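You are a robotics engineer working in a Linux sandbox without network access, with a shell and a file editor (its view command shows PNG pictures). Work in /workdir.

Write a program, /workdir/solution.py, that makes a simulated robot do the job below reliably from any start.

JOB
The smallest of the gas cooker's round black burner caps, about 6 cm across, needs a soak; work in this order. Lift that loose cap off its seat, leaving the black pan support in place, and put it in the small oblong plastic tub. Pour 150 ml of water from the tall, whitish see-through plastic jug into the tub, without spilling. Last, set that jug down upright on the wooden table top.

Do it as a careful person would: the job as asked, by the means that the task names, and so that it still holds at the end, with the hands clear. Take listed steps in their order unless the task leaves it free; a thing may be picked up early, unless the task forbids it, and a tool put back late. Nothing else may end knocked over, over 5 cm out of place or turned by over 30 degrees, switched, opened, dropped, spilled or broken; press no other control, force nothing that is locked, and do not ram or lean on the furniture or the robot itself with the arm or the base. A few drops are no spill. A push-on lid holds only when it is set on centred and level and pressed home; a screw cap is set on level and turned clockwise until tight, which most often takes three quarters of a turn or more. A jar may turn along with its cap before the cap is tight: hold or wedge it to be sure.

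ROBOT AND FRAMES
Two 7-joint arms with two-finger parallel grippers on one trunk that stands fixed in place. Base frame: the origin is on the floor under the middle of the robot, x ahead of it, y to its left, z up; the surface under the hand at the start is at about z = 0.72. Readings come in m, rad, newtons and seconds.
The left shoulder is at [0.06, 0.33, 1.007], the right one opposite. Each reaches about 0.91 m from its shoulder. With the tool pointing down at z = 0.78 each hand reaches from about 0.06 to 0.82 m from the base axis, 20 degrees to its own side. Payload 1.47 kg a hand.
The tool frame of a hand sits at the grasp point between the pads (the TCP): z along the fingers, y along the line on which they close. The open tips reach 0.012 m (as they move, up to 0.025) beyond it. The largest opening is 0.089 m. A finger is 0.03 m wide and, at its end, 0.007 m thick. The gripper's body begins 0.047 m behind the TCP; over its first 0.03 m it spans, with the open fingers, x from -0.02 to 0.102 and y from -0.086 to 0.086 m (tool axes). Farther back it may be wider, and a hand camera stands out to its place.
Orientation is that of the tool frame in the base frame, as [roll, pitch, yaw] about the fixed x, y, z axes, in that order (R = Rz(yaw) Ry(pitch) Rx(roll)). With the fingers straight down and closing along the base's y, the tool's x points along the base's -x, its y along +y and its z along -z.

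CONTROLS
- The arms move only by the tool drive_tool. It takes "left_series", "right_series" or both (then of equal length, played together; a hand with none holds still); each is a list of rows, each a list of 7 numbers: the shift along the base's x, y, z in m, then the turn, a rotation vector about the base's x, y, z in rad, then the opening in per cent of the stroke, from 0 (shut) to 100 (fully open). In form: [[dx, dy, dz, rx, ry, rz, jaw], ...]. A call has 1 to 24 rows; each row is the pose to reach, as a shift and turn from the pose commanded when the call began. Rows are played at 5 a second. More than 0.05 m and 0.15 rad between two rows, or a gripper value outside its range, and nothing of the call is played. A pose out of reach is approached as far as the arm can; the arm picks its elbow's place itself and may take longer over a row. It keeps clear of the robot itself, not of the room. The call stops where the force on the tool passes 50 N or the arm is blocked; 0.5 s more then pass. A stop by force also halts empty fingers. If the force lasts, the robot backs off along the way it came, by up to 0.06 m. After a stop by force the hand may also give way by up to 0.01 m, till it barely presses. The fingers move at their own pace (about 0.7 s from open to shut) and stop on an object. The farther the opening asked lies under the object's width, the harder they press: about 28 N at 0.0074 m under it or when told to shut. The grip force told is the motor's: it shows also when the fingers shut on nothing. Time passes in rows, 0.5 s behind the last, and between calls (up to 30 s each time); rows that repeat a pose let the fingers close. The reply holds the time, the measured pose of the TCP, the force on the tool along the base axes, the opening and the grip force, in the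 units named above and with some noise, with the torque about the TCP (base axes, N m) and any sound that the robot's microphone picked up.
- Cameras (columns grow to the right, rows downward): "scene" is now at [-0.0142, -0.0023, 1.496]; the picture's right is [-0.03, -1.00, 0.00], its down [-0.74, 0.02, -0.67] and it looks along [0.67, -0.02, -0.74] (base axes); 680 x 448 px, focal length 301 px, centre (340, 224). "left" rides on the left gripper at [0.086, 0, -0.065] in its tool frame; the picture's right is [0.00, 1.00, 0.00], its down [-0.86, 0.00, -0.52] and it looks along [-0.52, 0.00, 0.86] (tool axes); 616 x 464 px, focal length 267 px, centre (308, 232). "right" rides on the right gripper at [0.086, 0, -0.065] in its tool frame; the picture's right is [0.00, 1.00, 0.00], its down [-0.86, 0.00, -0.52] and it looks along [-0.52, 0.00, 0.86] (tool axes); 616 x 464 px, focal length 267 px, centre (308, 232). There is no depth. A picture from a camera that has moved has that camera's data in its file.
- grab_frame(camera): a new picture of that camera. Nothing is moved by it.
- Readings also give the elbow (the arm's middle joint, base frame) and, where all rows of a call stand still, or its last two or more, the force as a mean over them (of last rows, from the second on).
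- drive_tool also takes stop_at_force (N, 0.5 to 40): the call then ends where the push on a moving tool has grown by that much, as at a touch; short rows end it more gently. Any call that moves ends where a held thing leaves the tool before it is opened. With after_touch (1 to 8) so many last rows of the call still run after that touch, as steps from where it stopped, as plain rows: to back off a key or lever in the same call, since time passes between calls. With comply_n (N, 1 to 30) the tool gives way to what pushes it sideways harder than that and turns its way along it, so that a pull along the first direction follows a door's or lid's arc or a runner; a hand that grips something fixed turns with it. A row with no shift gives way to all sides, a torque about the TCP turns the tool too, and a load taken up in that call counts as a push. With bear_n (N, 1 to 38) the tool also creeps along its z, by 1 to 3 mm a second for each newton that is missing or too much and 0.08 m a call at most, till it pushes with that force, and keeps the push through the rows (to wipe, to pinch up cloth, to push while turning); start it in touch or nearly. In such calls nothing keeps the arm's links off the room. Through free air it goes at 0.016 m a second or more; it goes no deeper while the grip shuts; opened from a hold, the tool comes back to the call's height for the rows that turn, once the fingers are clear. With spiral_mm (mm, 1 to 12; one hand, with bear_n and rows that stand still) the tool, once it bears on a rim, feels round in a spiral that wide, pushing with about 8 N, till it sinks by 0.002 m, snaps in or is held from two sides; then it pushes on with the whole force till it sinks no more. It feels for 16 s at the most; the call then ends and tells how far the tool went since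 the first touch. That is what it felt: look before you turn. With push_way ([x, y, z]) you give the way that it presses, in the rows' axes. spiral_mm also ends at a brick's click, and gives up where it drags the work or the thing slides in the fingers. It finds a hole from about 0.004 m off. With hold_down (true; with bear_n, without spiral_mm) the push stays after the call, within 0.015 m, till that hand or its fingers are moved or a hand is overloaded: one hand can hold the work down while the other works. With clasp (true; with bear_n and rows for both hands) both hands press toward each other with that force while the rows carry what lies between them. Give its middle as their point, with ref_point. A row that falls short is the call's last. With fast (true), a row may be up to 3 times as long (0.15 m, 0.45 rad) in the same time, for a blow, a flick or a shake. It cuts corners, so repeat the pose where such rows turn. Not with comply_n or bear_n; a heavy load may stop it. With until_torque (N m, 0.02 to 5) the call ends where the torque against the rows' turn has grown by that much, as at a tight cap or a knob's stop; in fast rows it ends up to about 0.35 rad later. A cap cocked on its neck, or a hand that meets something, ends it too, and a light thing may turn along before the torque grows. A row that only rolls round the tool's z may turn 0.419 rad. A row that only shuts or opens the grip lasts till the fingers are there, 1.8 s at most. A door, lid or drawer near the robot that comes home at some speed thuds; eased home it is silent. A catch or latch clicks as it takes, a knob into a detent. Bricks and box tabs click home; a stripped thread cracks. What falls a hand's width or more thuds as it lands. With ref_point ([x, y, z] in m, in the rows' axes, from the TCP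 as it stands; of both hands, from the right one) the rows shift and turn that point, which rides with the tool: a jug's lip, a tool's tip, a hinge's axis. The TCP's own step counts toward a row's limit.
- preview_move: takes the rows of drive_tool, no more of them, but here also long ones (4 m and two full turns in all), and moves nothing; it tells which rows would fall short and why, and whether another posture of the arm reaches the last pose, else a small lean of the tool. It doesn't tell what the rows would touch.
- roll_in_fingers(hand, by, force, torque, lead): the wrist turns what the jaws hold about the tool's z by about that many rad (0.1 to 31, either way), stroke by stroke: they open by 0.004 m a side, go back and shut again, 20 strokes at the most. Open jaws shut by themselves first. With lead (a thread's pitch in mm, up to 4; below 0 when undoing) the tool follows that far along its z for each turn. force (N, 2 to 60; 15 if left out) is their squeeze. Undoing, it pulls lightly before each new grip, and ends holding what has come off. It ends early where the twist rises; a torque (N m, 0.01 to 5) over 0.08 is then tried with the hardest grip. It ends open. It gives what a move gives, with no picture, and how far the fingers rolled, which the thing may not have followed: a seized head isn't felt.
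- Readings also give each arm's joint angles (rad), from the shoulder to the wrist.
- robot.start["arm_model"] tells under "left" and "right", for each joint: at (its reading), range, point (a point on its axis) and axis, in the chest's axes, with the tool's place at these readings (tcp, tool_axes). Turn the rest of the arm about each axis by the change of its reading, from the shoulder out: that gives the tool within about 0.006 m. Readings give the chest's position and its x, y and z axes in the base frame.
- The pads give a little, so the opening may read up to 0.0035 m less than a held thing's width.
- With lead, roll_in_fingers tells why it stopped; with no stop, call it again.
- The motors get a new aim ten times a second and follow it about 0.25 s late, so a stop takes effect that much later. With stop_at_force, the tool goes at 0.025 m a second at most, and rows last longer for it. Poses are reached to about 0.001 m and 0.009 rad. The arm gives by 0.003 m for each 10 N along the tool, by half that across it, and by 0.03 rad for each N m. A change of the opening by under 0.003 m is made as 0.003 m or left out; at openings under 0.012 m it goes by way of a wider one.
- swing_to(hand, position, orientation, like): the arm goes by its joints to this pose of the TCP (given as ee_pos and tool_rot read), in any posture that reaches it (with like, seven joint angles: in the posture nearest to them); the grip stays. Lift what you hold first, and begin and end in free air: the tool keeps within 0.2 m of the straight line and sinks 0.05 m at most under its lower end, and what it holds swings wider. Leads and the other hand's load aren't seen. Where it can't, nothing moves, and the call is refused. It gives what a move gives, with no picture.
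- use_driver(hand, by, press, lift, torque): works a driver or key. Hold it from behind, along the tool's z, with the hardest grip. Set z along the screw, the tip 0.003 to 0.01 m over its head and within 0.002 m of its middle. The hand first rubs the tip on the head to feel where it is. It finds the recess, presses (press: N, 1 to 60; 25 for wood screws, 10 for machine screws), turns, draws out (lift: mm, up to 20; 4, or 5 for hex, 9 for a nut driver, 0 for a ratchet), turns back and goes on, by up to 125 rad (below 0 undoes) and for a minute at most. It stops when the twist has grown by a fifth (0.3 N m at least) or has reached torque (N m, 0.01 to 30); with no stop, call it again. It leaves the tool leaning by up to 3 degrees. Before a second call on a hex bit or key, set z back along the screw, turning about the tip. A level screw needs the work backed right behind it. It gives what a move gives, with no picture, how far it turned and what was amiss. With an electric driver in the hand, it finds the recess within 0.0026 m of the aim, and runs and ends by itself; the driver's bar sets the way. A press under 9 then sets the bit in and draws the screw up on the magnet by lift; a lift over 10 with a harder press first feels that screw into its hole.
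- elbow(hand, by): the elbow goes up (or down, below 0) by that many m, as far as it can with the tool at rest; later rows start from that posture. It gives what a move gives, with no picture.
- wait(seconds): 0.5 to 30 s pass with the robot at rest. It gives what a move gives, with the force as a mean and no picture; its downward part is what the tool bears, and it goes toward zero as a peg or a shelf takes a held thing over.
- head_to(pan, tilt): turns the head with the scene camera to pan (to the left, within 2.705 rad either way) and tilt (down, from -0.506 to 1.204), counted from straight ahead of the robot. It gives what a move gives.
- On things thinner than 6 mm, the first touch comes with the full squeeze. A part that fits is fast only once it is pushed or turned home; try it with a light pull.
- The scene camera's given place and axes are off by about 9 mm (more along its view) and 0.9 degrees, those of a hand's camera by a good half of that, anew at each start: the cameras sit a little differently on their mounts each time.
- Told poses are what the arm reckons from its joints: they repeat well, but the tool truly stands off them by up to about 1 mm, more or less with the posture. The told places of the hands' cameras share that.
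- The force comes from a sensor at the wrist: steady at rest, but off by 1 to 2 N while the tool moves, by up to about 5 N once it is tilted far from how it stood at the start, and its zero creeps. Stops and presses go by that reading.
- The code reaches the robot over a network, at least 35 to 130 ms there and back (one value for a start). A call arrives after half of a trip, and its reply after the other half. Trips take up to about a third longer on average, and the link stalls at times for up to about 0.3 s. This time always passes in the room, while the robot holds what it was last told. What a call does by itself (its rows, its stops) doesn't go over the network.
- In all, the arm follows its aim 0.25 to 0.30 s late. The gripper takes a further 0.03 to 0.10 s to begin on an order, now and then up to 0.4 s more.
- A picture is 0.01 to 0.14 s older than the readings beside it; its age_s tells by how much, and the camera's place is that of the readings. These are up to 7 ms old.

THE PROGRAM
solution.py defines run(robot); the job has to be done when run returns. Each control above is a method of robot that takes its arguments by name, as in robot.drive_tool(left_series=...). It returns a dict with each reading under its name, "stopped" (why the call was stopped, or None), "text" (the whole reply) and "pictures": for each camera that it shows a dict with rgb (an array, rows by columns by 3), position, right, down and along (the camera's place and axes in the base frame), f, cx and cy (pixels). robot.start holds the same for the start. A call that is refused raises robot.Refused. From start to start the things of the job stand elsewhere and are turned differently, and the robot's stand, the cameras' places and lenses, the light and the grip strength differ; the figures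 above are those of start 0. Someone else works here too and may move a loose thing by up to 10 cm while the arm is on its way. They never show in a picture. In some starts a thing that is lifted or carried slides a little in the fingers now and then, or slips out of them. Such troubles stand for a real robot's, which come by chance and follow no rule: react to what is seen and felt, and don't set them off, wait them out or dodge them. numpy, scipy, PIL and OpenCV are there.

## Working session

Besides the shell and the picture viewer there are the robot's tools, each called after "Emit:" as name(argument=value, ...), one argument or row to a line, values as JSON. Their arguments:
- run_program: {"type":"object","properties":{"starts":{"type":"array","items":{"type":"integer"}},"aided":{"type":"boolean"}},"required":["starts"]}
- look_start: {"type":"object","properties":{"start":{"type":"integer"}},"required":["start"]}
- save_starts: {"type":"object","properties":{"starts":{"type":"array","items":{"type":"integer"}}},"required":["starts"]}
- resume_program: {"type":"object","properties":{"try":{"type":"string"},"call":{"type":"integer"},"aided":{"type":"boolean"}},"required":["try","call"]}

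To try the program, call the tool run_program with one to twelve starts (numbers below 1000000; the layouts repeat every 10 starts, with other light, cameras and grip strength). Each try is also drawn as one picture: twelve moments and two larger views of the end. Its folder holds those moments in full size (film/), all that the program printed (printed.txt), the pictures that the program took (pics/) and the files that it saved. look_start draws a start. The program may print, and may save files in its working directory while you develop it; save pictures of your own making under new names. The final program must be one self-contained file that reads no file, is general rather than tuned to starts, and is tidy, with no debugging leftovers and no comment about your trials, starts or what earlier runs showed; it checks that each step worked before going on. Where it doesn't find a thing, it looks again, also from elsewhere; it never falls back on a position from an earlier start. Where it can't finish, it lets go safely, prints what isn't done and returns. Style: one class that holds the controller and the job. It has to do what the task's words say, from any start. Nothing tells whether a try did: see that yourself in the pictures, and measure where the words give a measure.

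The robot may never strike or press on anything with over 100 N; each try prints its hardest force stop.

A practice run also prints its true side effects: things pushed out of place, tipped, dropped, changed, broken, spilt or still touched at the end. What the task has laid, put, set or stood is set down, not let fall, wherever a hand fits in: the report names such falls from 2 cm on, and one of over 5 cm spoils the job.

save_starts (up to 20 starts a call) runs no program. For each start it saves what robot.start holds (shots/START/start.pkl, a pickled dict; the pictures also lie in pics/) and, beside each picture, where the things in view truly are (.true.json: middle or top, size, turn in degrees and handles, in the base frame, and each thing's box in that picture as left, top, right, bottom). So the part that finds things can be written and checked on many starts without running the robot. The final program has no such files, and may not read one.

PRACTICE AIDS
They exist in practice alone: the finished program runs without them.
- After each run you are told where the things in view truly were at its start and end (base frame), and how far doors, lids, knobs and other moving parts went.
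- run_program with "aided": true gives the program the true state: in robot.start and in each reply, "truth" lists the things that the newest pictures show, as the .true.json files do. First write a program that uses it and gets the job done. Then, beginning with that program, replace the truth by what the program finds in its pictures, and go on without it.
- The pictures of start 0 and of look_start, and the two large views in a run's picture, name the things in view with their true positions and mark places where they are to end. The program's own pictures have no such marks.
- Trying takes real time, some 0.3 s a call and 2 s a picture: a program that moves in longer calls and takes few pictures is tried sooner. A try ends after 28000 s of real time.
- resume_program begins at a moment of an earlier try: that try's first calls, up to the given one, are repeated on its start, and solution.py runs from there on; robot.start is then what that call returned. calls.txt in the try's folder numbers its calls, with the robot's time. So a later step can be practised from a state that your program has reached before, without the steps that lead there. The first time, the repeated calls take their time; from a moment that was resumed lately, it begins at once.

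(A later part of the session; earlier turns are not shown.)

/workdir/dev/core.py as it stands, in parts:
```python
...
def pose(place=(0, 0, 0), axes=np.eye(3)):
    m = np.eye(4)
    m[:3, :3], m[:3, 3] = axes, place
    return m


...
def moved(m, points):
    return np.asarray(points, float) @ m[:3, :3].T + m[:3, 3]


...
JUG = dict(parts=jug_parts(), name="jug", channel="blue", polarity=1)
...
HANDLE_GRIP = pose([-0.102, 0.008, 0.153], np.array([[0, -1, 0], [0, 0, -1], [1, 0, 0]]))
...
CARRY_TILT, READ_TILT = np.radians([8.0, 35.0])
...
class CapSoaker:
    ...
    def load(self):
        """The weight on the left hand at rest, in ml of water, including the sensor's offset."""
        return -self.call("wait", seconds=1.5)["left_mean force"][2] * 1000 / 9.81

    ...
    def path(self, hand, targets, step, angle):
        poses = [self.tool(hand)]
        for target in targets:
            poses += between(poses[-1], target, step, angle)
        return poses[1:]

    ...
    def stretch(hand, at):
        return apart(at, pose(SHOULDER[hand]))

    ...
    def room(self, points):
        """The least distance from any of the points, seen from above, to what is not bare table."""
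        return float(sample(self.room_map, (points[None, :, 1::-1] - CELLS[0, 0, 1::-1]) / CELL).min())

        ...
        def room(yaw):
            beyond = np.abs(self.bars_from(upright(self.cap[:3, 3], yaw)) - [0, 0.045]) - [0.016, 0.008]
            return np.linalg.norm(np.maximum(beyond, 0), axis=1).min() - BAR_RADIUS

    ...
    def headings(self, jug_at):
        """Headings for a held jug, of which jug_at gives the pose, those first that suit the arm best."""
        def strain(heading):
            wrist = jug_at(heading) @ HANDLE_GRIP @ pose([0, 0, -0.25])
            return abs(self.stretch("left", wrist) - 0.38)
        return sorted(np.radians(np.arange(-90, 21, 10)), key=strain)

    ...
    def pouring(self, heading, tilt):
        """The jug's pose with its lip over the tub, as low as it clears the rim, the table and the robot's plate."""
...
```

Emit:
run_program(
  starts=[1005,138,151,155,158,161,165,168,152,153],
  aided=true,
)

```text
start 1005: the program ran to its end; ended at 311 s after 247 calls; force stops 0; side effects: none; picture: runs/031_start1005/film.png
truly, at the start (base frame, m): small burner cap middle [0.701, -0.062, 0.83], turned 180.0 degrees; clear plastic tub middle [0.273, -0.133, 0.741], turned -26.0 degrees; plastic jug middle [0.62, 0.077, 0.937], turned -4.0 degrees; back left ring knob middle [0.567, 0.135, 0.767], turned to 0.0 degrees (shut 0.0, open 160.0); front left ring knob middle [0.567, 0.245, 0.767], turned to 0.0 degrees (shut 0.0, open 160.0); back right ring knob middle [0.567, 0.0, 0.767], turned to 0.0 degrees (shut 0.0, open 160.0); large burner cap middle [0.708, 0.201, 0.83], turned 180.0 degrees; front right ring knob middle [0.567, -0.11, 0.767], turned to 0.0 degrees (shut 0.0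, open 160.0)
truly, at the end (base frame, m): clear plastic tub middle [0.274, -0.133, 0.741], turned -26.0 degrees; plastic jug middle [0.428, 0.126, 0.826], turned -23.0 degrees; milk jug middle [0.565, 0.685, 0.77], turned -80.0 degrees; bowl of boiled managu middle [0.655, 0.5, 0.76], turned 180.0 degrees; oven mitt middle [0.655, -0.627, 0.954]; front left ring knob middle [0.567, 0.245, 0.767], turned to 0.0 degrees (shut 0.0, open 160.0); front right ring knob middle [0.567, -0.11, 0.767], turned to 0.0 degrees (shut 0.0, open 160.0); right table drawer middle [0.434, 0.53, 0.616], slid to -0.0 (shut 0.0, open 0.32)
truly, parts that move: back left ring knob turns from 0 (shut) to 160 (open) degrees: 0 at the start, 0 to 0 on the way, 0 at the end; front left ring knob turns from 0 (shut) to 160 (open) degrees: 0 at the start, 0 to 0 on the way, 0 at the end; back right ring knob turns from 0 (shut) to 160 (open) degrees: 0 at the start, 0 to 0 on the way, 0 at the end; front right ring knob turns from 0 (shut) to 160 (open) degrees: 0 at the start, 0 to 0 on the way, 0 at the end; right table drawer slides from 0 (shut) to 320 (open) mm: -0 at the start, -0 to -0 on the way, -0 at the end
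[  34.4] STOPPED 30 drive_tool stopped in row 4 (right hand): the held thing left the tool; the commanded pose is now the measured one [0.0, -0.2, 0.4
Trouble in putting the cap in the tub: the right arm was stopped: stopped in row 4 (right hand): the held thing left the tool; the commanded pose is now the measured one
[ 106.5] < take_jug  END volume 387.8265750934838 opening 0.0156
Trouble in pouring 150 ml into the tub: the left hand fell short of its aim
[ 135.2] END set-down weight 540.3 volume 387.8
[ 159.7] < take_jug  END volume 387.8265750934838 opening 0.0156
Trouble in pouring 150 ml into the tub: the left hand fell short of its aim
[ 166.7] < take_jug  END volume 387.8265750934838 opening 0.0156
Trouble in pouring 150 ml into the tub: the handle has slid in the fingers
[ 217.8] END set-down weight 452.1 volume 260.1
[ 242.3] < take_jug  END volume 260.14513083792986 opening 0.0156
Trouble in pouring 150 ml into the tub: the left hand fell short of its aim
[ 249.5] < take_jug  END volume 260.14513083792986 opening 0.0156
[ 303.0] END set-down weight 430.7 volume 244.4
Done: the cap soaks in 148 ml and the jug stands on the table.
[ 310.7] END real 921 s cpu 11 mem 174

start 138: the program ran to its end; ended at 160 s after 135 calls; force stops 0; side effects: none; picture: runs/031_start138/film.png
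truly, at the start (base frame, m): small burner cap middle [0.701, -0.062, 0.83], turned 180.0 degrees; clear plastic tub middle [0.378, -0.048, 0.741], turned 116.0 degrees; plastic jug middle [0.62, 0.077, 0.937], turned -4.0 degrees; back left ring knob middle [0.567, 0.135, 0.767], turned to 0.0 degrees (shut 0.0, open 160.0); front left ring knob middle [0.567, 0.245, 0.767], turned to 0.0 degrees (shut 0.0, open 160.0); back right ring knob middle [0.567, 0.0, 0.767], turned to 0.0 degrees (shut 0.0, open 160.0); large burner cap middle [0.708, 0.201, 0.83], turned 180.0 degrees; front right ring knob middle [0.567, -0.11, 0.767], turned to 0.0 degrees (shut 0.0, open 160.0)
truly, at the end (base frame, m): clear plastic tub middle [0.378, -0.048, 0.741], turned 116.0 degrees; plastic jug middle [0.43, 0.143, 0.826], turned -20.0 degrees; milk jug middle [0.565, 0.685, 0.77], turned -80.0 degrees; bowl of boiled managu middle [0.655, 0.5, 0.76], turned 180.0 degrees; oven mitt middle [0.655, -0.627, 0.954]; front left ring knob middle [0.567, 0.245, 0.767], turned to 0.0 degrees (shut 0.0, open 160.0); front right ring knob middle [0.567, -0.11, 0.767], turned to 0.0 degrees (shut 0.0, open 160.0); right table drawer middle [0.434, 0.53, 0.616], slid to -0.0 (shut 0.0, open 0.32)
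truly, parts that move: back left ring knob turns from 0 (shut) to 160 (open) degrees: 0 at the start, 0 to 0 on the way, 0 at the end; front left ring knob turns from 0 (shut) to 160 (open) degrees: 0 at the start, 0 to 0 on the way, 0 at the end; back right ring knob turns from 0 (shut) to 160 (open) degrees: 0 at the start, 0 to 0 on the way, 0 at the end; front right ring knob turns from 0 (shut) to 160 (open) degrees: 0 at the start, 0 to 0 on the way, 0 at the end; right table drawer slides from 0 (shut) to 320 (open) mm: -0 at the start, -0 to -0 on the way, -0 at the end
[  81.8] < take_jug  END volume 323.66493766424594 opening 0.0156
[ 152.7] END set-down weight 356.3 volume 175.8
Done: the cap soaks in 151 ml and the jug stands on the table.
[ 160.2] END real 665 s cpu 7 mem 167

start 151: the program ran to its end; ended at 151 s after 116 calls; force stops 0; side effects: none; picture: runs/031_start151/film.png
truly, at the start (base frame, m): small burner cap middle [0.701, -0.062, 0.83], turned 180.0 degrees; clear plastic tub middle [0.285, 0.04, 0.741], turned -142.0 degrees; plastic jug middle [0.62, 0.077, 0.937], turned -4.0 degrees; front right ring knob middle [0.567, -0.11, 0.767], turned to 0.0 degrees (shut 0.0, open 160.0); back right ring knob middle [0.567, 0.0, 0.767], turned to 0.0 degrees (shut 0.0, open 160.0); back left ring knob middle [0.567, 0.135, 0.767], turned to 0.0 degrees (shut 0.0, open 160.0); front left ring knob middle [0.567, 0.245, 0.767], turned to 0.0 degrees (shut 0.0, open 160.0)
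truly, at the end (base frame, m): clear plastic tub middle [0.285, 0.04, 0.741], turned -142.0 degrees; plastic jug middle [0.443, 0.137, 0.826], turned -20.0 degrees; milk jug middle [0.565, 0.685, 0.77], turned -80.0 degrees; bowl of boiled managu middle [0.655, 0.5, 0.76], turned 180.0 degrees; oven mitt middle [0.655, -0.627, 0.954]; front left ring knob middle [0.567, 0.245, 0.767], turned to 0.0 degrees (shut 0.0, open 160.0); front right ring knob middle [0.567, -0.11, 0.767], turned to 0.0 degrees (shut 0.0, open 160.0); right table drawer middle [0.434, 0.53, 0.616], slid to -0.0 (shut 0.0, open 0.32)
truly, parts that move: front right ring knob turns from 0 (shut) to 160 (open) degrees: 0 at the start, 0 to 0 on the way, 0 at the end; back right ring knob turns from 0 (shut) to 160 (open) degrees: 0 at the start, 0 to 0 on the way, 0 at the end; back left ring knob turns from 0 (shut) to 160 (open) degrees: 0 at the start, 0 to 0 on the way, 0 at the end; front left ring knob turns from 0 (shut) to 160 (open) degrees: 0 at the start, 0 to 0 on the way, 0 at the end; right table drawer slides from 0 (shut) to 320 (open) mm: -0 at the start, -0 to -0 on the way, -0 at the end
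[  82.8] < take_jug  END volume 356.5121831063765 opening 0.0155
[ 144.0] END set-down weight 381.2 volume 221.9
Done: the cap soaks in 146 ml and the jug stands on the table.
[ 151.3] END real 613 s cpu 6 mem 167

start 155: the program ran to its end; ended at 165 s after 136 calls; force stops 0; side effects: none; picture: runs/031_start155/film.png
truly, at the start (base frame, m): small burner cap middle [0.701, -0.062, 0.83], turned 180.0 degrees; clear plastic tub middle [0.273, -0.133, 0.741], turned -26.0 degrees; plastic jug middle [0.62, 0.077, 0.937], turned -4.0 degrees; back left ring knob middle [0.567, 0.135, 0.767], turned to 0.0 degrees (shut 0.0, open 160.0)
truly, at the end (base frame, m): clear plastic tub middle [0.274, -0.132, 0.741], turned -26.0 degrees; plastic jug middle [0.423, 0.126, 0.826], turned -19.0 degrees; milk jug middle [0.565, 0.685, 0.77], turned -80.0 degrees; bowl of boiled managu middle [0.655, 0.5, 0.76], turned 180.0 degrees; oven mitt middle [0.655, -0.627, 0.954]; front left ring knob middle [0.567, 0.245, 0.767], turned to 0.0 degrees (shut 0.0, open 160.0); front right ring knob middle [0.567, -0.11, 0.767], turned to 0.0 degrees (shut 0.0, open 160.0); right table drawer middle [0.434, 0.53, 0.616], slid to -0.0 (shut 0.0, open 0.32)
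truly, parts that move: back left ring knob turns from 0 (shut) to 160 (open) degrees: 0 at the start, 0 to 0 on the way, 0 at the end; front left ring knob turns from 0 (shut) to 160 (open) degrees: 0 at the start, 0 to 0 on the way, 0 at the end; right table drawer slides from 0 (shut) to 320 (open) mm: -0 at the start, -0 to -0 on the way, -0 at the end; front right ring knob turns from 0 (shut) to 160 (open) degrees: 0 at the start, 0 to 0 on the way, 0 at the end; back right ring knob turns from 0 (shut) to 160 (open) degrees: 0 at the start, 0 to 0 on the way, 0 at the end
[  82.1] < take_jug  END volume 308.17721512929756 opening 0.0156
Trouble in pouring 150 ml into the tub: the left hand fell short of its aim
[  89.3] < take_jug  END volume 308.17721512929756 opening 0.0161
[ 157.1] END set-down weight 297.7 volume 166.7
Done: the cap soaks in 146 ml and the jug stands on the table.
[ 164.6] END real 674 s cpu 6 mem 167

start 158: the program ran to its end; ended at 228 s after 178 calls; force stops 0; side effects: none; picture: runs/031_start158/film.png
truly, at the start (base frame, m): small burner cap middle [0.701, -0.062, 0.83], turned 180.0 degrees; clear plastic tub middle [0.378, -0.048, 0.741], turned 116.0 degrees; plastic jug middle [0.62, 0.077, 0.937], turned -4.0 degrees; front right ring knob middle [0.567, -0.11, 0.767], turned to 0.0 degrees (shut 0.0, open 160.0); back left ring knob middle [0.567, 0.135, 0.767], turned to 0.0 degrees (shut 0.0, open 160.0); front left ring knob middle [0.567, 0.245, 0.767], turned to 0.0 degrees (shut 0.0, open 160.0); back right ring knob middle [0.567, 0.0, 0.767], turned to 0.0 degrees (shut 0.0, open 160.0); large burner cap middle [0.708, 0.201, 0.83], turned 180.0 degrees
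truly, at the end (base frame, m): clear plastic tub middle [0.378, -0.048, 0.741], turned 116.0 degrees; plastic jug middle [0.434, 0.142, 0.826], turned -19.0 degrees; milk jug middle [0.565, 0.685, 0.77], turned -80.0 degrees; bowl of boiled managu middle [0.655, 0.5, 0.76], turned 180.0 degrees; oven mitt middle [0.655, -0.627, 0.954]; front left ring knob middle [0.567, 0.245, 0.767], turned to 0.0 degrees (shut 0.0, open 160.0); front right ring knob middle [0.567, -0.11, 0.767], turned to 0.0 degrees (shut 0.0, open 160.0); right table drawer middle [0.434, 0.53, 0.616], slid to -0.0 (shut 0.0, open 0.32)
truly, parts that move: front right ring knob turns from 0 (shut) to 160 (open) degrees: 0 at the start, 0 to 0 on the way, 0 at the end; back left ring knob turns from 0 (shut) to 160 (open) degrees: 0 at the start, 0 to 0 on the way, 0 at the end; front left ring knob turns from 0 (shut) to 160 (open) degrees: 0 at the start, 0 to 0 on the way, 0 at the end; back right ring knob turns from 0 (shut) to 160 (open) degrees: 0 at the start, 0 to 0 on the way, 0 at the end; right table drawer slides from 0 (shut) to 320 (open) mm: -0 at the start, -0 to -0 on the way, -0 at the end
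[  82.7] < take_jug  END volume 393.06450345364556 opening 0.0156
Trouble in pouring 150 ml into the tub: the handle has slid in the fingers
[ 145.0] END set-down weight 440.9 volume 260.5
[ 168.1] < take_jug  END volume 260.51158329188536 opening 0.0156
[ 220.8] END set-down weight 367.5 volume 247.4
Done: the cap soaks in 150 ml and the jug stands on the table.
[ 228.2] END real 834 s cpu 8 mem 167

start 161: the program ran to its end; ended at 151 s after 117 calls; force stops 0; side effects: none; picture: runs/031_start161/film.png
truly, at the start (base frame, m): small burner cap middle [0.701, -0.062, 0.83], turned 180.0 degrees; clear plastic tub middle [0.285, 0.04, 0.741], turned -142.0 degrees; plastic jug middle [0.62, 0.077, 0.937], turned -4.0 degrees; front left ring knob middle [0.567, 0.245, 0.767], turned to 0.0 degrees (shut 0.0, open 160.0); back left ring knob middle [0.567, 0.135, 0.767], turned to 0.0 degrees (shut 0.0, open 160.0); large burner cap middle [0.708, 0.201, 0.83], turned 180.0 degrees; front right ring knob middle [0.567, -0.11, 0.767], turned to 0.0 degrees (shut 0.0, open 160.0); back right ring knob middle [0.567, 0.0, 0.767], turned to 0.0 degrees (shut 0.0, open 160.0)
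truly, at the end (base frame, m): clear plastic tub middle [0.285, 0.04, 0.741], turned -142.0 degrees; plastic jug middle [0.444, 0.133, 0.826], turned -19.0 degrees; milk jug middle [0.565, 0.685, 0.77], turned -80.0 degrees; bowl of boiled managu middle [0.655, 0.5, 0.76], turned 180.0 degrees; oven mitt middle [0.655, -0.627, 0.954]; front left ring knob middle [0.567, 0.245, 0.767], turned to 0.0 degrees (shut 0.0, open 160.0); front right ring knob middle [0.567, -0.11, 0.767], turned to 0.0 degrees (shut 0.0, open 160.0); right table drawer middle [0.434, 0.53, 0.616], slid to -0.0 (shut 0.0, open 0.32)
truly, parts that move: front left ring knob turns from 0 (shut) to 160 (open) degrees: 0 at the start, 0 to 0 on the way, 0 at the end; back left ring knob turns from 0 (shut) to 160 (open) degrees: 0 at the start, 0 to 0 on the way, 0 at the end; front right ring knob turns from 0 (shut) to 160 (open) degrees: 0 at the start, 0 to 0 on the way, 0 at the end; back right ring knob turns from 0 (shut) to 160 (open) degrees: 0 at the start, 0 to 0 on the way, 0 at the end; right table drawer slides from 0 (shut) to 320 (open) mm: -0 at the start, -0 to -0 on the way, -0 at the end
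[  81.5] < take_jug  END volume 407.05938142287846 opening 0.0156
[ 143.3] END set-down weight 476.6 volume 263.8
Done: the cap soaks in 146 ml and the jug stands on the table.
[ 150.7] END real 702 s cpu 6 mem 167

start 165: the program ran to its end; ended at 224 s after 175 calls; force stops 0; side effects: none; picture: runs/031_start165/film.png
truly, at the start (base frame, m): small burner cap middle [0.701, -0.062, 0.83], turned 180.0 degrees; clear plastic tub middle [0.273, -0.133, 0.741], turned -26.0 degrees; plastic jug middle [0.62, 0.077, 0.937], turned -4.0 degrees; back left ring knob middle [0.567, 0.135, 0.767], turned to 0.0 degrees (shut 0.0, open 160.0); front right ring knob middle [0.567, -0.11, 0.767], turned to 0.0 degrees (shut 0.0, open 160.0); back right ring knob middle [0.567, 0.0, 0.767], turned to 0.0 degrees (shut 0.0, open 160.0); front left ring knob middle [0.567, 0.245, 0.767], turned to 0.0 degrees (shut 0.0, open 160.0)
truly, at the end (base frame, m): clear plastic tub middle [0.274, -0.133, 0.741], turned -26.0 degrees; plastic jug middle [0.429, 0.126, 0.826], turned -23.0 degrees; milk jug middle [0.565, 0.685, 0.77], turned -80.0 degrees; bowl of boiled managu middle [0.655, 0.5, 0.76], turned 180.0 degrees; oven mitt middle [0.655, -0.627, 0.954]; front left ring knob middle [0.567, 0.245, 0.767], turned to 0.0 degrees (shut 0.0, open 160.0); front right ring knob middle [0.567, -0.11, 0.767], turned to 0.0 degrees (shut 0.0, open 160.0); right table drawer middle [0.434, 0.53, 0.616], slid to -0.0 (shut 0.0, open 0.32)
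truly, parts that move: back left ring knob turns from 0 (shut) to 160 (open) degrees: 0 at the start, 0 to 0 on the way, 0 at the end; front right ring knob turns from 0 (shut) to 160 (open) degrees: 0 at the start, 0 to 0 on the way, 0 at the end; back right ring knob turns from 0 (shut) to 160 (open) degrees: 0 at the start, 0 to 0 on the way, 0 at the end; front left ring knob turns from 0 (shut) to 160 (open) degrees: 0 at the start, 0 to 0 on the way, 0 at the end; right table drawer slides from 0 (shut) to 320 (open) mm: -0 at the start, -0 to -0 on the way, -0 at the end
[  81.0] < take_jug  END volume 334.01474354106807 opening 0.0156
Trouble in pouring 150 ml into the tub: the handle has slid in the fingers
[ 139.6] END set-down weight 322.1 volume 206.6
[ 163.9] < take_jug  END volume 206.62624037563845 opening 0.0156
Trouble in pouring 150 ml into the tub: the left hand fell short of its aim
[ 171.0] < take_jug  END volume 206.62624037563845 opening 0.0156
[ 216.3] END set-down weight 359.3 volume 190.2
Done: the cap soaks in 150 ml and the jug stands on the table.
[ 224.2] END real 841 s cpu 9 mem 167

start 168: the program ran to its end; ended at 189 s after 144 calls; force stops 0; side effects: none; picture: runs/031_start168/film.png
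truly, at the start (base frame, m): small burner cap middle [0.701, -0.062, 0.83], turned 180.0 degrees; clear plastic tub middle [0.378, -0.048, 0.741], turned 116.0 degrees; plastic jug middle [0.62, 0.077, 0.937], turned -4.0 degrees; back left ring knob middle [0.567, 0.135, 0.767], turned to 0.0 degrees (shut 0.0, open 160.0); back right ring knob middle [0.567, 0.0, 0.767], turned to 0.0 degrees (shut 0.0, open 160.0); front right ring knob middle [0.567, -0.11, 0.767], turned to 0.0 degrees (shut 0.0, open 160.0); front left ring knob middle [0.567, 0.245, 0.767], turned to 0.0 degrees (shut 0.0, open 160.0); large burner cap middle [0.708, 0.201, 0.83], turned 180.0 degrees
truly, at the end (base frame, m): clear plastic tub middle [0.378, -0.048, 0.741], turned 116.0 degrees; plastic jug middle [0.433, 0.141, 0.826], turned -20.0 degrees; milk jug middle [0.565, 0.685, 0.77], turned -80.0 degrees; bowl of boiled managu middle [0.655, 0.5, 0.76], turned 180.0 degrees; oven mitt middle [0.655, -0.627, 0.954]; front left ring knob middle [0.567, 0.245, 0.767], turned to 0.0 degrees (shut 0.0, open 160.0); front right ring knob middle [0.567, -0.11, 0.767], turned to 0.0 degrees (shut 0.0, open 160.0); right table drawer middle [0.434, 0.53, 0.616], slid to -0.0 (shut 0.0, open 0.32)
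truly, parts that move: back left ring knob turns from 0 (shut) to 160 (open) degrees: 0 at the start, 0 to 0 on the way, 0 at the end; back right ring knob turns from 0 (shut) to 160 (open) degrees: 0 at the start, 0 to 0 on the way, 0 at the end; front right ring knob turns from 0 (shut) to 160 (open) degrees: 0 at the start, 0 to 0 on the way, 0 at the end; front left ring knob turns from 0 (shut) to 160 (open) degrees: 0 at the start, 0 to 0 on the way, 0 at the end; right table drawer slides from 0 (shut) to 320 (open) mm: -0 at the start, -0 to -0 on the way, -0 at the end
[  47.1] STOPPED 40 drive_tool stopped in row 3 (right hand): the held thing left the tool; the commanded pose is now the measured one [-0.6, -0.9, 0.
Trouble in putting the cap in the tub: the right arm was stopped: stopped in row 3 (right hand): the held thing left the tool; the commanded pose is now the measured one
[ 119.9] < take_jug  END volume 334.0195122581742 opening 0.0156
[ 181.5] END set-down weight 359.3 volume 191.8
Done: the cap soaks in 147 ml and the jug stands on the table.
[ 188.9] END real 710 s cpu 7 mem 167

start 152: the program ran to its end; ended at 197 s after 147 calls; force stops 0; side effects: none; picture: runs/031_start152/film.png
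truly, at the start (base frame, m): small burner cap middle [0.701, -0.012, 0.83], turned 180.0 degrees; clear plastic tub middle [0.447, 0.44, 0.741], turned -34.0 degrees; plastic jug middle [0.62, 0.127, 0.937], turned -4.0 degrees; oven mitt middle [0.656, -0.577, 0.954]
truly, at the end (base frame, m): clear plastic tub middle [0.447, 0.44, 0.741], turned -34.0 degrees; plastic jug middle [0.424, 0.126, 0.826], turned -20.0 degrees; oven mitt middle [0.656, -0.577, 0.954]; front left ring knob middle [0.567, 0.295, 0.767], turned to 0.0 degrees (shut 0.0, open 160.0); bowl of boiled managu middle [0.655, 0.55, 0.76], turned 180.0 degrees; milk jug middle [0.565, 0.735, 0.77], turned -80.0 degrees; right table drawer middle [0.434, 0.58, 0.616], slid to -0.0 (shut 0.0, open 0.32); back left ring knob middle [0.567, 0.185, 0.767], turned to 0.0 degrees (shut 0.0, open 160.0); front right ring knob middle [0.567, -0.06, 0.767], turned to 0.0 degrees (shut 0.0, open 160.0)
truly, parts that move: front left ring knob turns from 0 (shut) to 160 (open) degrees: 0 at the start, 0 to 0 on the way, 0 at the end; back left ring knob turns from 0 (shut) to 160 (open) degrees: 0 at the start, 0 to 0 on the way, 0 at the end; front right ring knob turns from 0 (shut) to 160 (open) degrees: 0 at the start, 0 to 0 on the way, 0 at the end; right table drawer slides from 0 (shut) to 320 (open) mm: -0 at the start, -0 to -0 on the way, -0 at the end; back right ring knob turns from 0 (shut) to 160 (open) degrees: 0 at the start, 0 to 0 on the way, 0 at the end
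[ 127.2] < take_jug  END volume 363.45818962898375 opening 0.0156
[ 189.7] END set-down weight 360.9 volume 214.1
Done: the cap soaks in 152 ml and the jug stands on the table.
[ 196.8] END real 783 s cpu 7 mem 167

start 153: the program ran to its end; ended at 284 s after 230 calls; force stops 0; side effects: none; picture: runs/031_start153/film.png
truly, at the start (base frame, m): small burner cap middle [0.701, -0.062, 0.83], turned 180.0 degrees; clear plastic tub middle [0.366, 0.089, 0.741], turned -56.0 degrees; plastic jug middle [0.62, 0.077, 0.937], turned -4.0 degrees; oven mitt middle [0.655, -0.627, 0.954]; front left ring knob middle [0.567, 0.245, 0.767], turned to 0.0 degrees (shut 0.0, open 160.0); purple basin middle [0.724, -0.803, 0.993], turned 180.0 degrees; back left ring knob middle [0.567, 0.135, 0.767], turned to 0.0 degrees (shut 0.0, open 160.0)
truly, at the end (base frame, m): clear plastic tub middle [0.366, 0.089, 0.741], turned -56.0 degrees; plastic jug middle [0.443, 0.264, 0.826], turned -10.0 degrees; milk jug middle [0.565, 0.685, 0.77], turned -80.0 degrees; bowl of boiled managu middle [0.655, 0.5, 0.76], turned 180.0 degrees; oven mitt middle [0.655, -0.627, 0.954]; front left ring knob middle [0.567, 0.245, 0.767], turned to 0.0 degrees (shut 0.0, open 160.0); front right ring knob middle [0.567, -0.11, 0.767], turned to 0.0 degrees (shut 0.0, open 160.0); right table drawer middle [0.434, 0.53, 0.616], slid to -0.0 (shut 0.0, open 0.32)
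truly, parts that move: front left ring knob turns from 0 (shut) to 160 (open) degrees: 0 at the start, 0 to 0 on the way, 0 at the end; back left ring knob turns from 0 (shut) to 160 (open) degrees: 0 at the start, 0 to 0 on the way, 0 at the end; right table drawer slides from 0 (shut) to 320 (open) mm: -0 at the start, -0 to -0 on the way, -0 at the end; front right ring knob turns from 0 (shut) to 160 (open) degrees: 0 at the start, 0 to 0 on the way, 0 at the end; back right ring knob turns from 0 (shut) to 160 (open) degrees: 0 at the start, 0 to 0 on the way, 0 at the end
[  81.2] < take_jug  END volume 371.38124362894996 opening 0.0157
Trouble in pouring 150 ml into the tub: the handle has slid in the fingers
[ 118.5] END set-down weight 621.3 volume 370.0
[ 141.5] < take_jug  END volume 369.96736548152734 opening 0.0157
Trouble in pouring 150 ml into the tub: the handle has slid in the fingers
[ 201.8] END set-down weight 407.7 volume 229.6
[ 224.8] < take_jug  END volume 229.57562301529273 opening 0.0157
[ 277.4] END set-down weight 390.9 volume 220.5
Done: the cap soaks in 146 ml and the jug stands on the table.
[ 284.2] END real 965 s cpu 11 mem 178
```

```bash
cd /workdir; for r in 031_start155 031_start1005 031_start165; do echo == $r; grep -E "PREVIEW|face_tub|carry_jug|! |watch_jug in|< watch_jug" runs/$r/dev.txt | cut -c1-330 | head -42; done
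```

```text
== 031_start155
[  82.1] < watch_jug  in hand [-0.7 -0.4  0.2] rpy [0.  1.7 0.1] open 0.0156
[  82.1] > face_tub call 67
[  82.1] PREVIEW 68 left hand would fall short: row 1, 2, 3, 4 (row 1: joint 1 at its end (1 is at the shoulder); short by 0.136 m and 0.122 rad; another posture of the arm reaches the last pose)
[  82.1] PREVIEW 69 left hand would fall short: row 1, 2, 3, 4 (row 1: joint 5, 7 at its end (1 is at the shoulder); short by 0.074 m and 0.035 rad; another posture of the arm reaches the last pose)
[  82.1] PREVIEW 70 every row is in reach
[  82.1] > carry_jug call 70 (0.1513 -0.1339 0.8019 y-0.0 t8.0)
[  89.3] ! carry_jug RuntimeError('the left hand fell short of its aim') L[ 3.06 -1.   -1.57  2.97 -0.04 -1.32 -0.9 ] R[-0.31 -0.62  0.16  2.4   0.09  1.35  1.37]
[  89.3] ! face_tub RuntimeError('the left hand fell short of its aim') L[ 3.06 -1.   -1.57  2.97 -0.04 -1.32 -0.9 ] R[-0.31 -0.62  0.16  2.4   0.09  1.35  1.37]
[  89.3] ! pour RuntimeError('the left hand fell short of its aim') L[ 3.06 -1.   -1.57  2.97 -0.04 -1.32 -0.9 ] R[-0.31 -0.62  0.16  2.4   0.09  1.35  1.37]
[  89.3] < watch_jug  in hand [-0.7 -0.4  0.1] rpy [-0.1  1.7 -0.3] open 0.0161
[  89.3] > face_tub call 76
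[  89.3] PREVIEW 77 left hand would fall short: row 1, 2, 3, 4 (row 1: joint 1 at its end (1 is at the shoulder); short by 0.092 m and 0.367 rad; another posture of the arm reaches the last pose)
[  89.3] PREVIEW 78 left hand would fall short: row 1, 2, 3, 4 (row 1: joint 1 at its end (1 is at the shoulder); short by 0.065 m and 0.175 rad; another posture of the arm reaches the last pose)
[  89.3] PREVIEW 79 left hand would fall short: row 1, 2, 3, 4 (row 1: joint 1 at its end (1 is at the shoulder); short by 0.042 m and 0.017 rad; another posture of the arm reaches the last pose)
[  89.3] PREVIEW 80 every row is in reach
[  89.3] > carry_jug call 80 (0.1587 -0.0923 0.8019 y-20.0 t8.0)
[  91.8] < carry_jug  L[ 2.66 -1.25 -2.    3.07 -0.81 -0.75 -0.93] R[-0.31 -0.62  0.16  2.4   0.09  1.35  1.37]
[  91.8] < face_tub  
[  91.8] < watch_jug  in hand [-0.8 -0.4  0. ] rpy [-0.2  1.8 -0.3] open 0.0161
[  96.2] < watch_jug  in hand [-0.5 -0.5 -0. ] rpy [-0.1  1.6 -0.4] open 0.0156
[  98.7] < watch_jug  in hand [-1.  -0.2  0.6] rpy [-0.3  1.2  0.1] open 0.0156
[ 112.1] < watch_jug  in hand [-0.6 -0.5  0. ] rpy [-0.1  1.5 -0.4] open 0.0156
[ 114.8] < watch_jug  in hand [-1.  -0.2  0.6] rpy [-0.3  1.2  0. ] open 0.0156
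[ 122.8] < watch_jug  in hand [-0.7 -0.5  0. ] rpy [-0.1  1.5 -0.5] open 0.0156
[ 125.7] < watch_jug  in hand [-1.1 -0.2  0.6] rpy [-0.3  1.2  0. ] open 0.0156
[ 133.4] < watch_jug  in hand [-0.8 -0.5  0.1] rpy [-0.1  1.5 -0.5] open 0.0156
[ 135.9] PREVIEW 118 every row is in reach
[ 135.9] > carry_jug call 118 (0.4400 0.1200 0.7920 y-20.0 t-0.0)
[ 141.4] < carry_jug  L[ 1.43 -1.7  -1.74  2.53 -0.23  1.08 -1.58] R[-0.31 -0.62  0.16  2.4   0.09  1.35  1.37]
[ 141.4] < watch_jug  in hand [-1.1 -0.3  0.5] rpy [-0.1  1.6 -0.1] open 0.0156
[ 141.4] > carry_jug call 123 (0.4400 0.1200 0.7420 y-20.0 t-0.0)
[ 143.2] < carry_jug  L[ 1.45 -1.71 -1.87  2.49 -0.29  1.09 -1.68] R[-0.31 -0.62  0.16  2.4   0.09  1.35  1.37]
== 031_start1005
[  35.8] ! close_on_cap RuntimeError('the right arm was stopped: stopped in row 4 (right hand): the held thing left the tool; the commanded pose is now the measured one') L[ 0.95 -1.14 -1.67  2.05  0.34  1.58 -1.7 ] R[ 0.25  0.97  0.32  0.86 -0.26  1.34  1.22]
[  35.8] ! take_cap RuntimeError('the right arm was stopped: stopped in row 4 (right hand): the held thing left the tool; the commanded pose is now the measured one') L[ 0.95 -1.14 -1.67  2.05  0.34  1.58 -1.7 ] R[ 0.25  0.97  0.32  0.86 -0.26  1.34  1.22]
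[  35.8] ! cap_into_tub RuntimeError('the right arm was stopped: stopped in row 4 (right hand): the held thing left the tool; the commanded pose is now the measured one') L[ 0.95 -1.14 -1.67  2.05  0.34  1.58 -1.7 ] R[ 0.25  0.97  0.32  0.86 -0.26  1.34  1.22]
[ 106.5] < watch_jug  in hand [ 0.3 -0.5 -0.3] rpy [ 0.2  1.7 -0.3] open 0.0156
[ 106.5] > face_tub call 86
[ 106.5] PREVIEW 87 left hand would fall short: row 1, 2, 3, 4 (row 1: joint 1 at its end (1 is at the shoulder); short by 0.139 m and 0.122 rad; another posture of the arm reaches the last pose)
[ 106.5] PREVIEW 88 left hand would fall short: row 1, 2, 3, 4 (row 1: joint 5, 7 at its end (1 is at the shoulder); short by 0.074 m and 0.035 rad; another posture of the arm reaches the last pose)
[ 106.5] PREVIEW 89 every row is in reach
[ 106.5] > carry_jug call 89 (0.1523 -0.1342 0.8019 y-0.0 t8.0)
[ 113.7] ! carry_jug RuntimeError('the left hand fell short of its aim') L[ 3.06 -1.12 -1.53  2.97  0.   -1.32 -1.02] R[-0.32 -0.62  0.17  2.4   0.1   1.35  1.36]
[ 113.7] ! face_tub RuntimeError('the left hand fell short of its aim') L[ 3.06 -1.12 -1.53  2.97  0.   -1.32 -1.02] R[-0.32 -0.62  0.17  2.4   0.1   1.35  1.36]
[ 113.7] ! pour RuntimeError('the left hand fell short of its aim') L[ 3.06 -1.12 -1.53  2.97  0.   -1.32 -1.02] R[-0.32 -0.62  0.17  2.4   0.1   1.35  1.36]
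[ 113.7] < watch_jug  in hand [ -1.1  -2.  -10.1] rpy [  5.8   2.2 -13.3] open 0.0156
[ 113.7] > carry_jug call 93 (0.6380 0.0754 0.8720 y-4.3 t-0.0)
[ 119.8] < carry_jug  L[ 1.92 -1.85 -1.57  2.34 -0.44  0.32 -1.3 ] R[-0.32 -0.62  0.17  2.4   0.1   1.35  1.36]
[ 119.8] < watch_jug  in hand [ -1.   -2.  -10.5] rpy [  6.1   2.3 -13.2] open 0.0156
[ 119.8] > carry_jug call 96 (0.6380 0.0754 0.8540 y-4.3 t-0.0)
[ 121.0] < carry_jug  L[ 1.91 -1.84 -1.6   2.35 -0.36  0.31 -1.4 ] R[-0.32 -0.62  0.17  2.4   0.1   1.35  1.36]
[ 159.7] < watch_jug  in hand [-0.5 -0.4  0.3] rpy [-0.3  1.6  0.3] open 0.0156
[ 159.7] > face_tub call 123
[ 159.7] PREVIEW 124 left hand would fall short: row 1, 2, 3, 4 (row 1: joint 1 at its end (1 is at the shoulder); short by 0.135 m and 0.105 rad; another posture of the arm reaches the last pose)
[ 159.7] PREVIEW 125 left hand would fall short: row 1, 2, 3, 4 (row 1: joint 5, 7 at its end (1 is at the shoulder); short by 0.073 m and 0.035 rad; another posture of the arm reaches the last pose)
[ 159.7] PREVIEW 126 every row is in reach
[ 159.7] > carry_jug call 126 (0.1523 -0.1342 0.8019 y-0.0 t8.0)
[ 166.7] ! carry_jug RuntimeError('the left hand fell short of its aim') L[ 3.06 -1.05 -1.54  2.96 -0.02 -1.31 -0.95] R[-0.32 -0.62  0.17  2.4   0.1   1.35  1.36]
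[ 166.7] ! face_tub RuntimeError('the left hand fell short of its aim') L[ 3.06 -1.05 -1.54  2.96 -0.02 -1.31 -0.95] R[-0.32 -0.62  0.17  2.4   0.1   1.35  1.36]
[ 166.7] ! pour RuntimeError('the left hand fell short of its aim') L[ 3.06 -1.05 -1.54  2.96 -0.02 -1.31 -0.95] R[-0.32 -0.62  0.17  2.4   0.1   1.35  1.36]
[ 166.7] < watch_jug  in hand [-2.3 -0.2 -4. ] rpy [-0.9  1.5  0.1] open 0.0156
[ 166.7] > face_tub call 132
[ 166.7] PREVIEW 133 left hand would fall short: row 1, 2, 3, 4 (row 1: joint 1 at its end (1 is at the shoulder); short by 0.094 m and 0.367 rad; another posture of the arm reaches the last pose)
[ 166.7] PREVIEW 134 left hand would fall short: row 1, 2, 3, 4 (row 1: joint 1 at its end (1 is at the shoulder); short by 0.066 m and 0.175 rad; another posture of the arm reaches the last pose)
[ 166.7] PREVIEW 135 left hand would fall short: row 1, 2, 3, 4 (row 1: joint 1 at its end (1 is at the shoulder); short by 0.042 m and 0.017 rad; another posture of the arm reaches the last pose)
[ 166.7] PREVIEW 136 every row is in reach
[ 166.7] > carry_jug call 136 (0.1596 -0.0926 0.8019 y-20.0 t8.0)
[ 169.3] < carry_jug  L[ 2.61 -1.31 -1.94  3.08 -0.7  -0.66 -1.  ] R[-0.32 -0.62  0.17  2.4   0.1   1.35  1.36]
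[ 169.3] < face_tub  
[ 169.3] < watch_jug  in hand [-2.2 -0.4 -4.1] rpy [-0.9  1.6 -0.2] open 0.0156
[ 173.9] < watch_jug  in hand [-2.1 -0.5 -4.3] rpy [-0.9  1.3 -0.3] open 0.0156
[ 176.9] < watch_jug  in hand [-1.9 -0.5 -4.7] rpy [-0.8  1.2 -0.4] open 0.0156
[ 190.2] < watch_jug  in hand [ -2.8  -0.6 -10.9] rpy [-1.6  1.  -1.7] open 0.0152
[ 192.8] < watch_jug  in hand [ -1.9  -0.8 -12. ] rpy [-1.2  1.1 -2.4] open 0.0156
[ 192.8] ! dispense RuntimeError('the handle has slid in the fingers') L[ 2.41 -1.57 -1.82  2.91 -0.31 -0.22 -0.28] R[-0.32 -0.62  0.17  2.4   0.1   1.35  1.36]
== 031_start165
[  81.0] < watch_jug  in hand [-0.7 -0.2 -1.4] rpy [-0.3  1.6  0.1] open 0.0156
[  81.0] > face_tub call 67
[  81.0] PREVIEW 68 left hand would fall short: row 1, 2, 3, 4 (row 1: joint 1 at its end (1 is at the shoulder); short by 0.139 m and 0.122 rad; another posture of the arm reaches the last pose)
[  81.0] PREVIEW 69 left hand would fall short: row 1, 2, 3, 4 (row 1: joint 5 at its end (1 is at the shoulder); short by 0.069 m and 0.035 rad; another posture of the arm reaches the last pose)
[  81.0] PREVIEW 70 left hand would fall short: row 2 (row 2: joint 5 at its end (1 is at the shoulder); short by 0.045 m and 0.0 rad; another posture of the arm reaches the last pose)
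[  81.0] PREVIEW 71 every row is in reach
[  81.0] > carry_jug call 71 (0.1587 -0.0926 0.8019 y-20.0 t8.0)
[  87.9] < carry_jug  L[ 2.44 -1.89 -1.65  3.12  0.43 -0.59 -2.05] R[-0.32 -0.62  0.17  2.4   0.1   1.36  1.36]
[  87.9] < face_tub  
[  87.9] < watch_jug  in hand [-1.4 -0.6 -7. ] rpy [ 1.6  1.6 -3.9] open 0.0156
[  93.8] < watch_jug  in hand [-1.  -0.7 -7.3] rpy [ 1.8  1.4 -4. ] open 0.0156
[  96.5] < watch_jug  in hand [-1.8 -0.4 -5.9] rpy [ 1.2  1.1 -3.2] open 0.0156
[ 111.8] < watch_jug  in hand [-1.2 -0.8 -9.5] rpy [ 1.   1.3 -4.9] open 0.0152
[ 114.5] < watch_jug  in hand [ -2.   -0.5 -10.6] rpy [ 0.5  1.  -5.1] open 0.0152
[ 114.5] ! dispense RuntimeError('the handle has slid in the fingers') L[ 2.4  -1.5  -1.92  2.86 -0.76 -0.2   0.13] R[-0.32 -0.62  0.17  2.4   0.1   1.36  1.36]
[ 114.5] ! pour RuntimeError('the handle has slid in the fingers') L[ 2.4  -1.5  -1.92  2.86 -0.76 -0.2   0.13] R[-0.32 -0.62  0.17  2.4   0.1   1.36  1.36]
[ 114.5] < watch_jug  in hand [ -2.   -0.5 -10.6] rpy [ 0.5  1.  -5. ] open 0.0152
[ 118.8] > carry_jug call 94 (0.6374 0.0739 0.8732 y-4.7 t-0.0)
[ 124.2] < carry_jug  L[ 1.97 -1.76 -1.5   2.22 -0.37  0.56 -1.29] R[-0.32 -0.62  0.17  2.4   0.1   1.36  1.36]
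[ 124.2] < watch_jug  in hand [ -1.3  -1.  -11.9] rpy [ 1.   1.5 -6.1] open 0.0152
[ 124.2] > carry_jug call 97 (0.6374 0.0739 0.8552 y-4.7 t-0.0)
[ 125.4] < carry_jug  L[ 1.96 -1.78 -1.55  2.23 -0.38  0.53 -1.32] R[-0.32 -0.62  0.17  2.4   0.1   1.36  1.36]
[ 163.9] < watch_jug  in hand [-1.2 -0.1  0.1] rpy [-0.4  1.4  0.9] open 0.0156
[ 163.9] > face_tub call 124
[ 163.9] PREVIEW 125 left hand would fall short: row 1, 2, 3, 4 (row 1: joint 1 at its end (1 is at the shoulder); short by 0.133 m and 0.122 rad; another posture of the arm reaches the last pose)
[ 163.9] PREVIEW 126 left hand would fall short: row 1, 2, 3, 4 (row 1: joint 5 at its end (1 is at the shoulder); short by 0.069 m and 0.035 rad; another posture of the arm reaches the last pose)
[ 163.9] PREVIEW 127 every row is in reach
[ 163.9] > carry_jug call 127 (0.1514 -0.1342 0.8019 y-0.0 t8.0)
[ 171.0] ! carry_jug RuntimeError('the left hand fell short of its aim') L[ 3.06 -1.12 -1.53  2.96 -0.   -1.3  -1.02] R[-0.32 -0.62  0.17  2.4   0.1   1.36  1.36]
[ 171.0] ! face_tub RuntimeError('the left hand fell short of its aim') L[ 3.06 -1.12 -1.53  2.96 -0.   -1.3  -1.02] R[-0.32 -0.62  0.17  2.4   0.1   1.36  1.36]
[ 171.0] ! pour RuntimeError('the left hand fell short of its aim') L[ 3.06 -1.12 -1.53  2.96 -0.   -1.3  -1.02] R[-0.32 -0.62  0.17  2.4   0.1   1.36  1.36]
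[ 171.0] < watch_jug  in hand [-1.6 -0.3 -5. ] rpy [-1.5  1.4 -0.8] open 0.0156
[ 171.0] > face_tub call 133
[ 171.0] PREVIEW 134 left hand would fall short: row 1, 2, 3, 4 (row 1: joint 1 at its end (1 is at the shoulder); short by 0.094 m and 0.384 rad; another posture of the arm reaches the last pose)
[ 171.0] PREVIEW 135 left hand would fall short: row 1, 2, 3, 4 (row 1: joint 1 at its end (1 is at the shoulder); short by 0.066 m and 0.209 rad; another posture of the arm reaches the last pose)
[ 171.0] PREVIEW 136 left hand would fall short: row 1, 2, 3, 4 (row 1: joint 1 at its end (1 is at the shoulder); short by 0.041 m and 0.035 rad; another posture of the arm reaches the last pose)
[ 171.0] PREVIEW 137 every row is in reach
[ 171.0] > carry_jug call 137 (0.1587 -0.0926 0.8019 y-20.0 t8.0)
[ 173.7] < carry_jug  L[ 2.62 -1.34 -1.9   3.1  -0.58 -0.7  -1.1 ] R[-0.32 -0.62  0.17  2.4   0.1   1.36  1.36]
[ 173.7] < face_tub  
[ 173.7] < watch_jug  in hand [-1.6 -0.3 -5.1] rpy [-1.5  1.5 -0.8] open 0.0156
[ 178.2] < watch_jug  in hand [-1.4 -0.4 -5.3] rpy [-1.4  1.4 -0.9] open 0.0156
```

```bash
cd /workdir; cat > dev/t_head.py <<'E'
import sys, pickle, glob; sys.path.insert(0,'dev')
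from core import *
class Me(CapSoaker):
    def __init__(s): pass
for r in sys.argv[1:]:
    L=pickle.load(open('runs/%s/log.pkl'%r,'rb'))
    me=Me(); me.room_map=L['room']
    sn=[pickle.loads(d) for n,name,d in L['snaps'] if name=='face_tub'][0]
    me.tub=sn['tub']
    hs=me.headings(lambda h: me.pouring(h,0.7))
    rooms={h: me.room(moved(me.pouring(h,1.3),JUG['parts'][0])) for h in hs}
    print(r,np.round(me.tub[:2,3],3))
    for h in hs:
        w=me.pouring(h,0.7)@HANDLE_GRIP@pose([0,0,-0.25])
        print('   %4.0f stretch %.3f room %.3f handle %s'%(np.degrees(h),me.stretch('left',w),rooms[h],np.round((me.pouring(h,CARRY_TILT)@HANDLE_GRIP)[:3,3],3)))
    print([l.strip()[:90] for l in open('runs/%s/dev.txt'%r) if '> carry_jug' in l and 't8.0' in l])
E
python3 dev/t_head.py 031_start155 031_start151 031_start158 031_start153 031_start152
python3 - <<'E'
import pickle,numpy as np,cv2
L=pickle.load(open('/workdir/runs/031_start155/log.pkl','rb'))
m=L['room']; im=np.clip(128+m*1500,0,255).astype(np.uint8); im=cv2.cvtColor(im,cv2.COLOR_GRAY2BGR); im[m>0,2]=0
im=cv2.resize(im[::-1,::-1],None,fx=3,fy=3,interpolation=cv2.INTER_NEAREST)
v=[v for v in L['views'] if v['camera']=='scene'][1]
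s=cv2.imdecode(v['jpg'],1)
out=np.zeros((420+448,900,3),np.uint8); out[:420]=im; out[420:,:680]=s
cv2.imwrite('/tmp/room.png',out)
E
```

```text
031_start155 [ 0.273 -0.134]
    -60 stretch 0.382 room -0.104 handle [0.179 0.045 0.968]
    -50 stretch 0.326 room -0.115 handle [0.15  0.026 0.968]
    -70 stretch 0.437 room -0.071 handle [0.212 0.058 0.968]
     20 stretch 0.291 room 0.000 handle [ 0.081 -0.195  0.968]
    -40 stretch 0.274 room -0.115 handle [0.124 0.002 0.968]
    -80 stretch 0.492 room -0.034 handle [0.246 0.066 0.968]
     10 stretch 0.244 room 0.000 handle [ 0.073 -0.161  0.968]
    -30 stretch 0.230 room -0.115 handle [ 0.103 -0.026  0.968]
    -90 stretch 0.545 room -0.002 handle [0.281 0.068 0.968]
      0 stretch 0.207 room 0.000 handle [ 0.072 -0.126  0.968]
    -20 stretch 0.199 room 0.000 handle [ 0.087 -0.057  0.968]
    -10 stretch 0.190 room 0.000 handle [ 0.076 -0.091  0.968]
['[  82.1] > carry_jug call 70 (0.1513 -0.1339 0.8019 y-0.0 t8.0)', '[  89.3] > carry_jug call 80 (0.1587 -0.0923 0.8019 y-20.0 t8.0)']
031_start151 [0.285 0.04 ]
    -70 stretch 0.403 room -0.054 handle [0.223 0.232 0.968]
    -60 stretch 0.353 room -0.088 handle [0.191 0.219 0.968]
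    -80 stretch 0.450 room -0.018 handle [0.258 0.24  0.968]
    -50 stretch 0.301 room -0.110 handle [0.161 0.2   0.968]
    -90 stretch 0.493 room 0.027 handle [0.293 0.242 0.968]
    -40 stretch 0.247 room -0.108 handle [0.136 0.176 0.968]
    -30 stretch 0.191 room -0.110 handle [0.114 0.148 0.968]
    -20 stretch 0.136 room 0.000 handle [0.098 0.117 0.968]
     20 stretch 0.120 room 0.000 handle [ 0.093 -0.021  0.968]
    -10 stretch 0.083 room 0.000 handle [0.088 0.083 0.968]
     10 stretch 0.069 room 0.000 handle [0.085 0.013 0.968]
      0 stretch 0.047 room 0.000 handle [0.083 0.048 0.968]
['[  82.8] > carry_jug call 68 (0.2637 0.1601 0.8019 y-80.0 t8.0)']
031_start158 [ 0.378 -0.048]
    -50 stretch 0.399 room -0.028 handle [0.254 0.112 0.968]
    -40 stretch 0.343 room -0.051 handle [0.229 0.088 0.968]
    -60 stretch 0.454 room 0.005 handle [0.284 0.131 0.968]
    -30 stretch 0.288 room -0.069 handle [0.207 0.06  0.968]
    -70 stretch 0.508 room 0.038 handle [0.316 0.144 0.968]
    -20 stretch 0.238 room -0.080 handle [0.191 0.029 0.968]
     20 stretch 0.207 room -0.080 handle [ 0.186 -0.109  0.968]
    -80 stretch 0.558 room 0.075 handle [0.351 0.152 0.968]
    -10 stretch 0.198 room -0.085 handle [ 0.181 -0.005  0.968]
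     10 stretch 0.179 room -0.085 handle [ 0.178 -0.075  0.968]
      0 stretch 0.175 room -0.086 handle [ 0.176 -0.04   0.968]
    -90 stretch 0.606 room 0.106 handle [0.386 0.154 0.968]
['[  82.7] > carry_jug call 69 (0.3169 0.0576 0.8019 y-60.0 t8.0)', '[ 168.1] > carry_jug call 132 (0.3169 0.0576 0.8019 y-60.0 t8.0)']
031_start153 [0.366 0.089]
    -50 stretch 0.388 room -0.035 handle [0.243 0.248 0.968]
    -40 stretch 0.336 room -0.058 handle [0.217 0.224 0.968]
    -60 stretch 0.438 room -0.006 handle [0.272 0.267 0.968]
    -30 stretch 0.281 room -0.076 handle [0.196 0.196 0.968]
    -70 stretch 0.484 room 0.032 handle [0.305 0.281 0.968]
    -80 stretch 0.527 room 0.069 handle [0.339 0.288 0.968]
    -20 stretch 0.226 room -0.087 handle [0.18  0.165 0.968]
    -90 stretch 0.566 room 0.099 handle [0.374 0.29  0.968]
    -10 stretch 0.170 room -0.092 handle [0.169 0.132 0.968]
      0 stretch 0.117 room -0.096 handle [0.165 0.097 0.968]
     10 stretch 0.077 room -0.096 handle [0.166 0.062 0.968]
     20 stretch 0.075 room -0.092 handle [0.174 0.027 0.968]
['[  81.2] > carry_jug call 79 (0.3052 0.1941 0.8019 y-60.0 t8.0)', '[ 141.5] > carry_jug call 123 (0.3052 0.1941 0.8019 y-60.0 t8.0)', '[ 224.8] > carry_jug call 184 (0.3052 0.1941 0.8019 y-60.0 t8.0)']
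031_start152 [0.447 0.441]
     10 stretch 0.366 room -0.015 handle [0.247 0.414 0.968]
      0 stretch 0.418 room -0.016 handle [0.245 0.449 0.968]
     20 stretch 0.312 room 0.007 handle [0.255 0.379 0.968]
    -10 stretch 0.467 room -0.014 handle [0.25  0.484 0.968]
    -20 stretch 0.513 room 0.000 handle [0.26  0.517 0.968]
    -30 stretch 0.555 room 0.006 handle [0.276 0.548 0.968]
    -40 stretch 0.592 room 0.023 handle [0.298 0.576 0.968]
    -50 stretch 0.626 room 0.036 handle [0.323 0.6   0.968]
    -60 stretch 0.655 room 0.036 handle [0.353 0.619 0.968]
    -70 stretch 0.679 room 0.033 handle [0.385 0.633 0.968]
    -80 stretch 0.698 room 0.030 handle [0.42  0.64  0.968]
    -90 stretch 0.711 room 0.026 handle [0.455 0.642 0.968]
['[ 127.2] > carry_jug call 99 (0.3324 0.3991 0.8019 y20.0 t8.0)']
```

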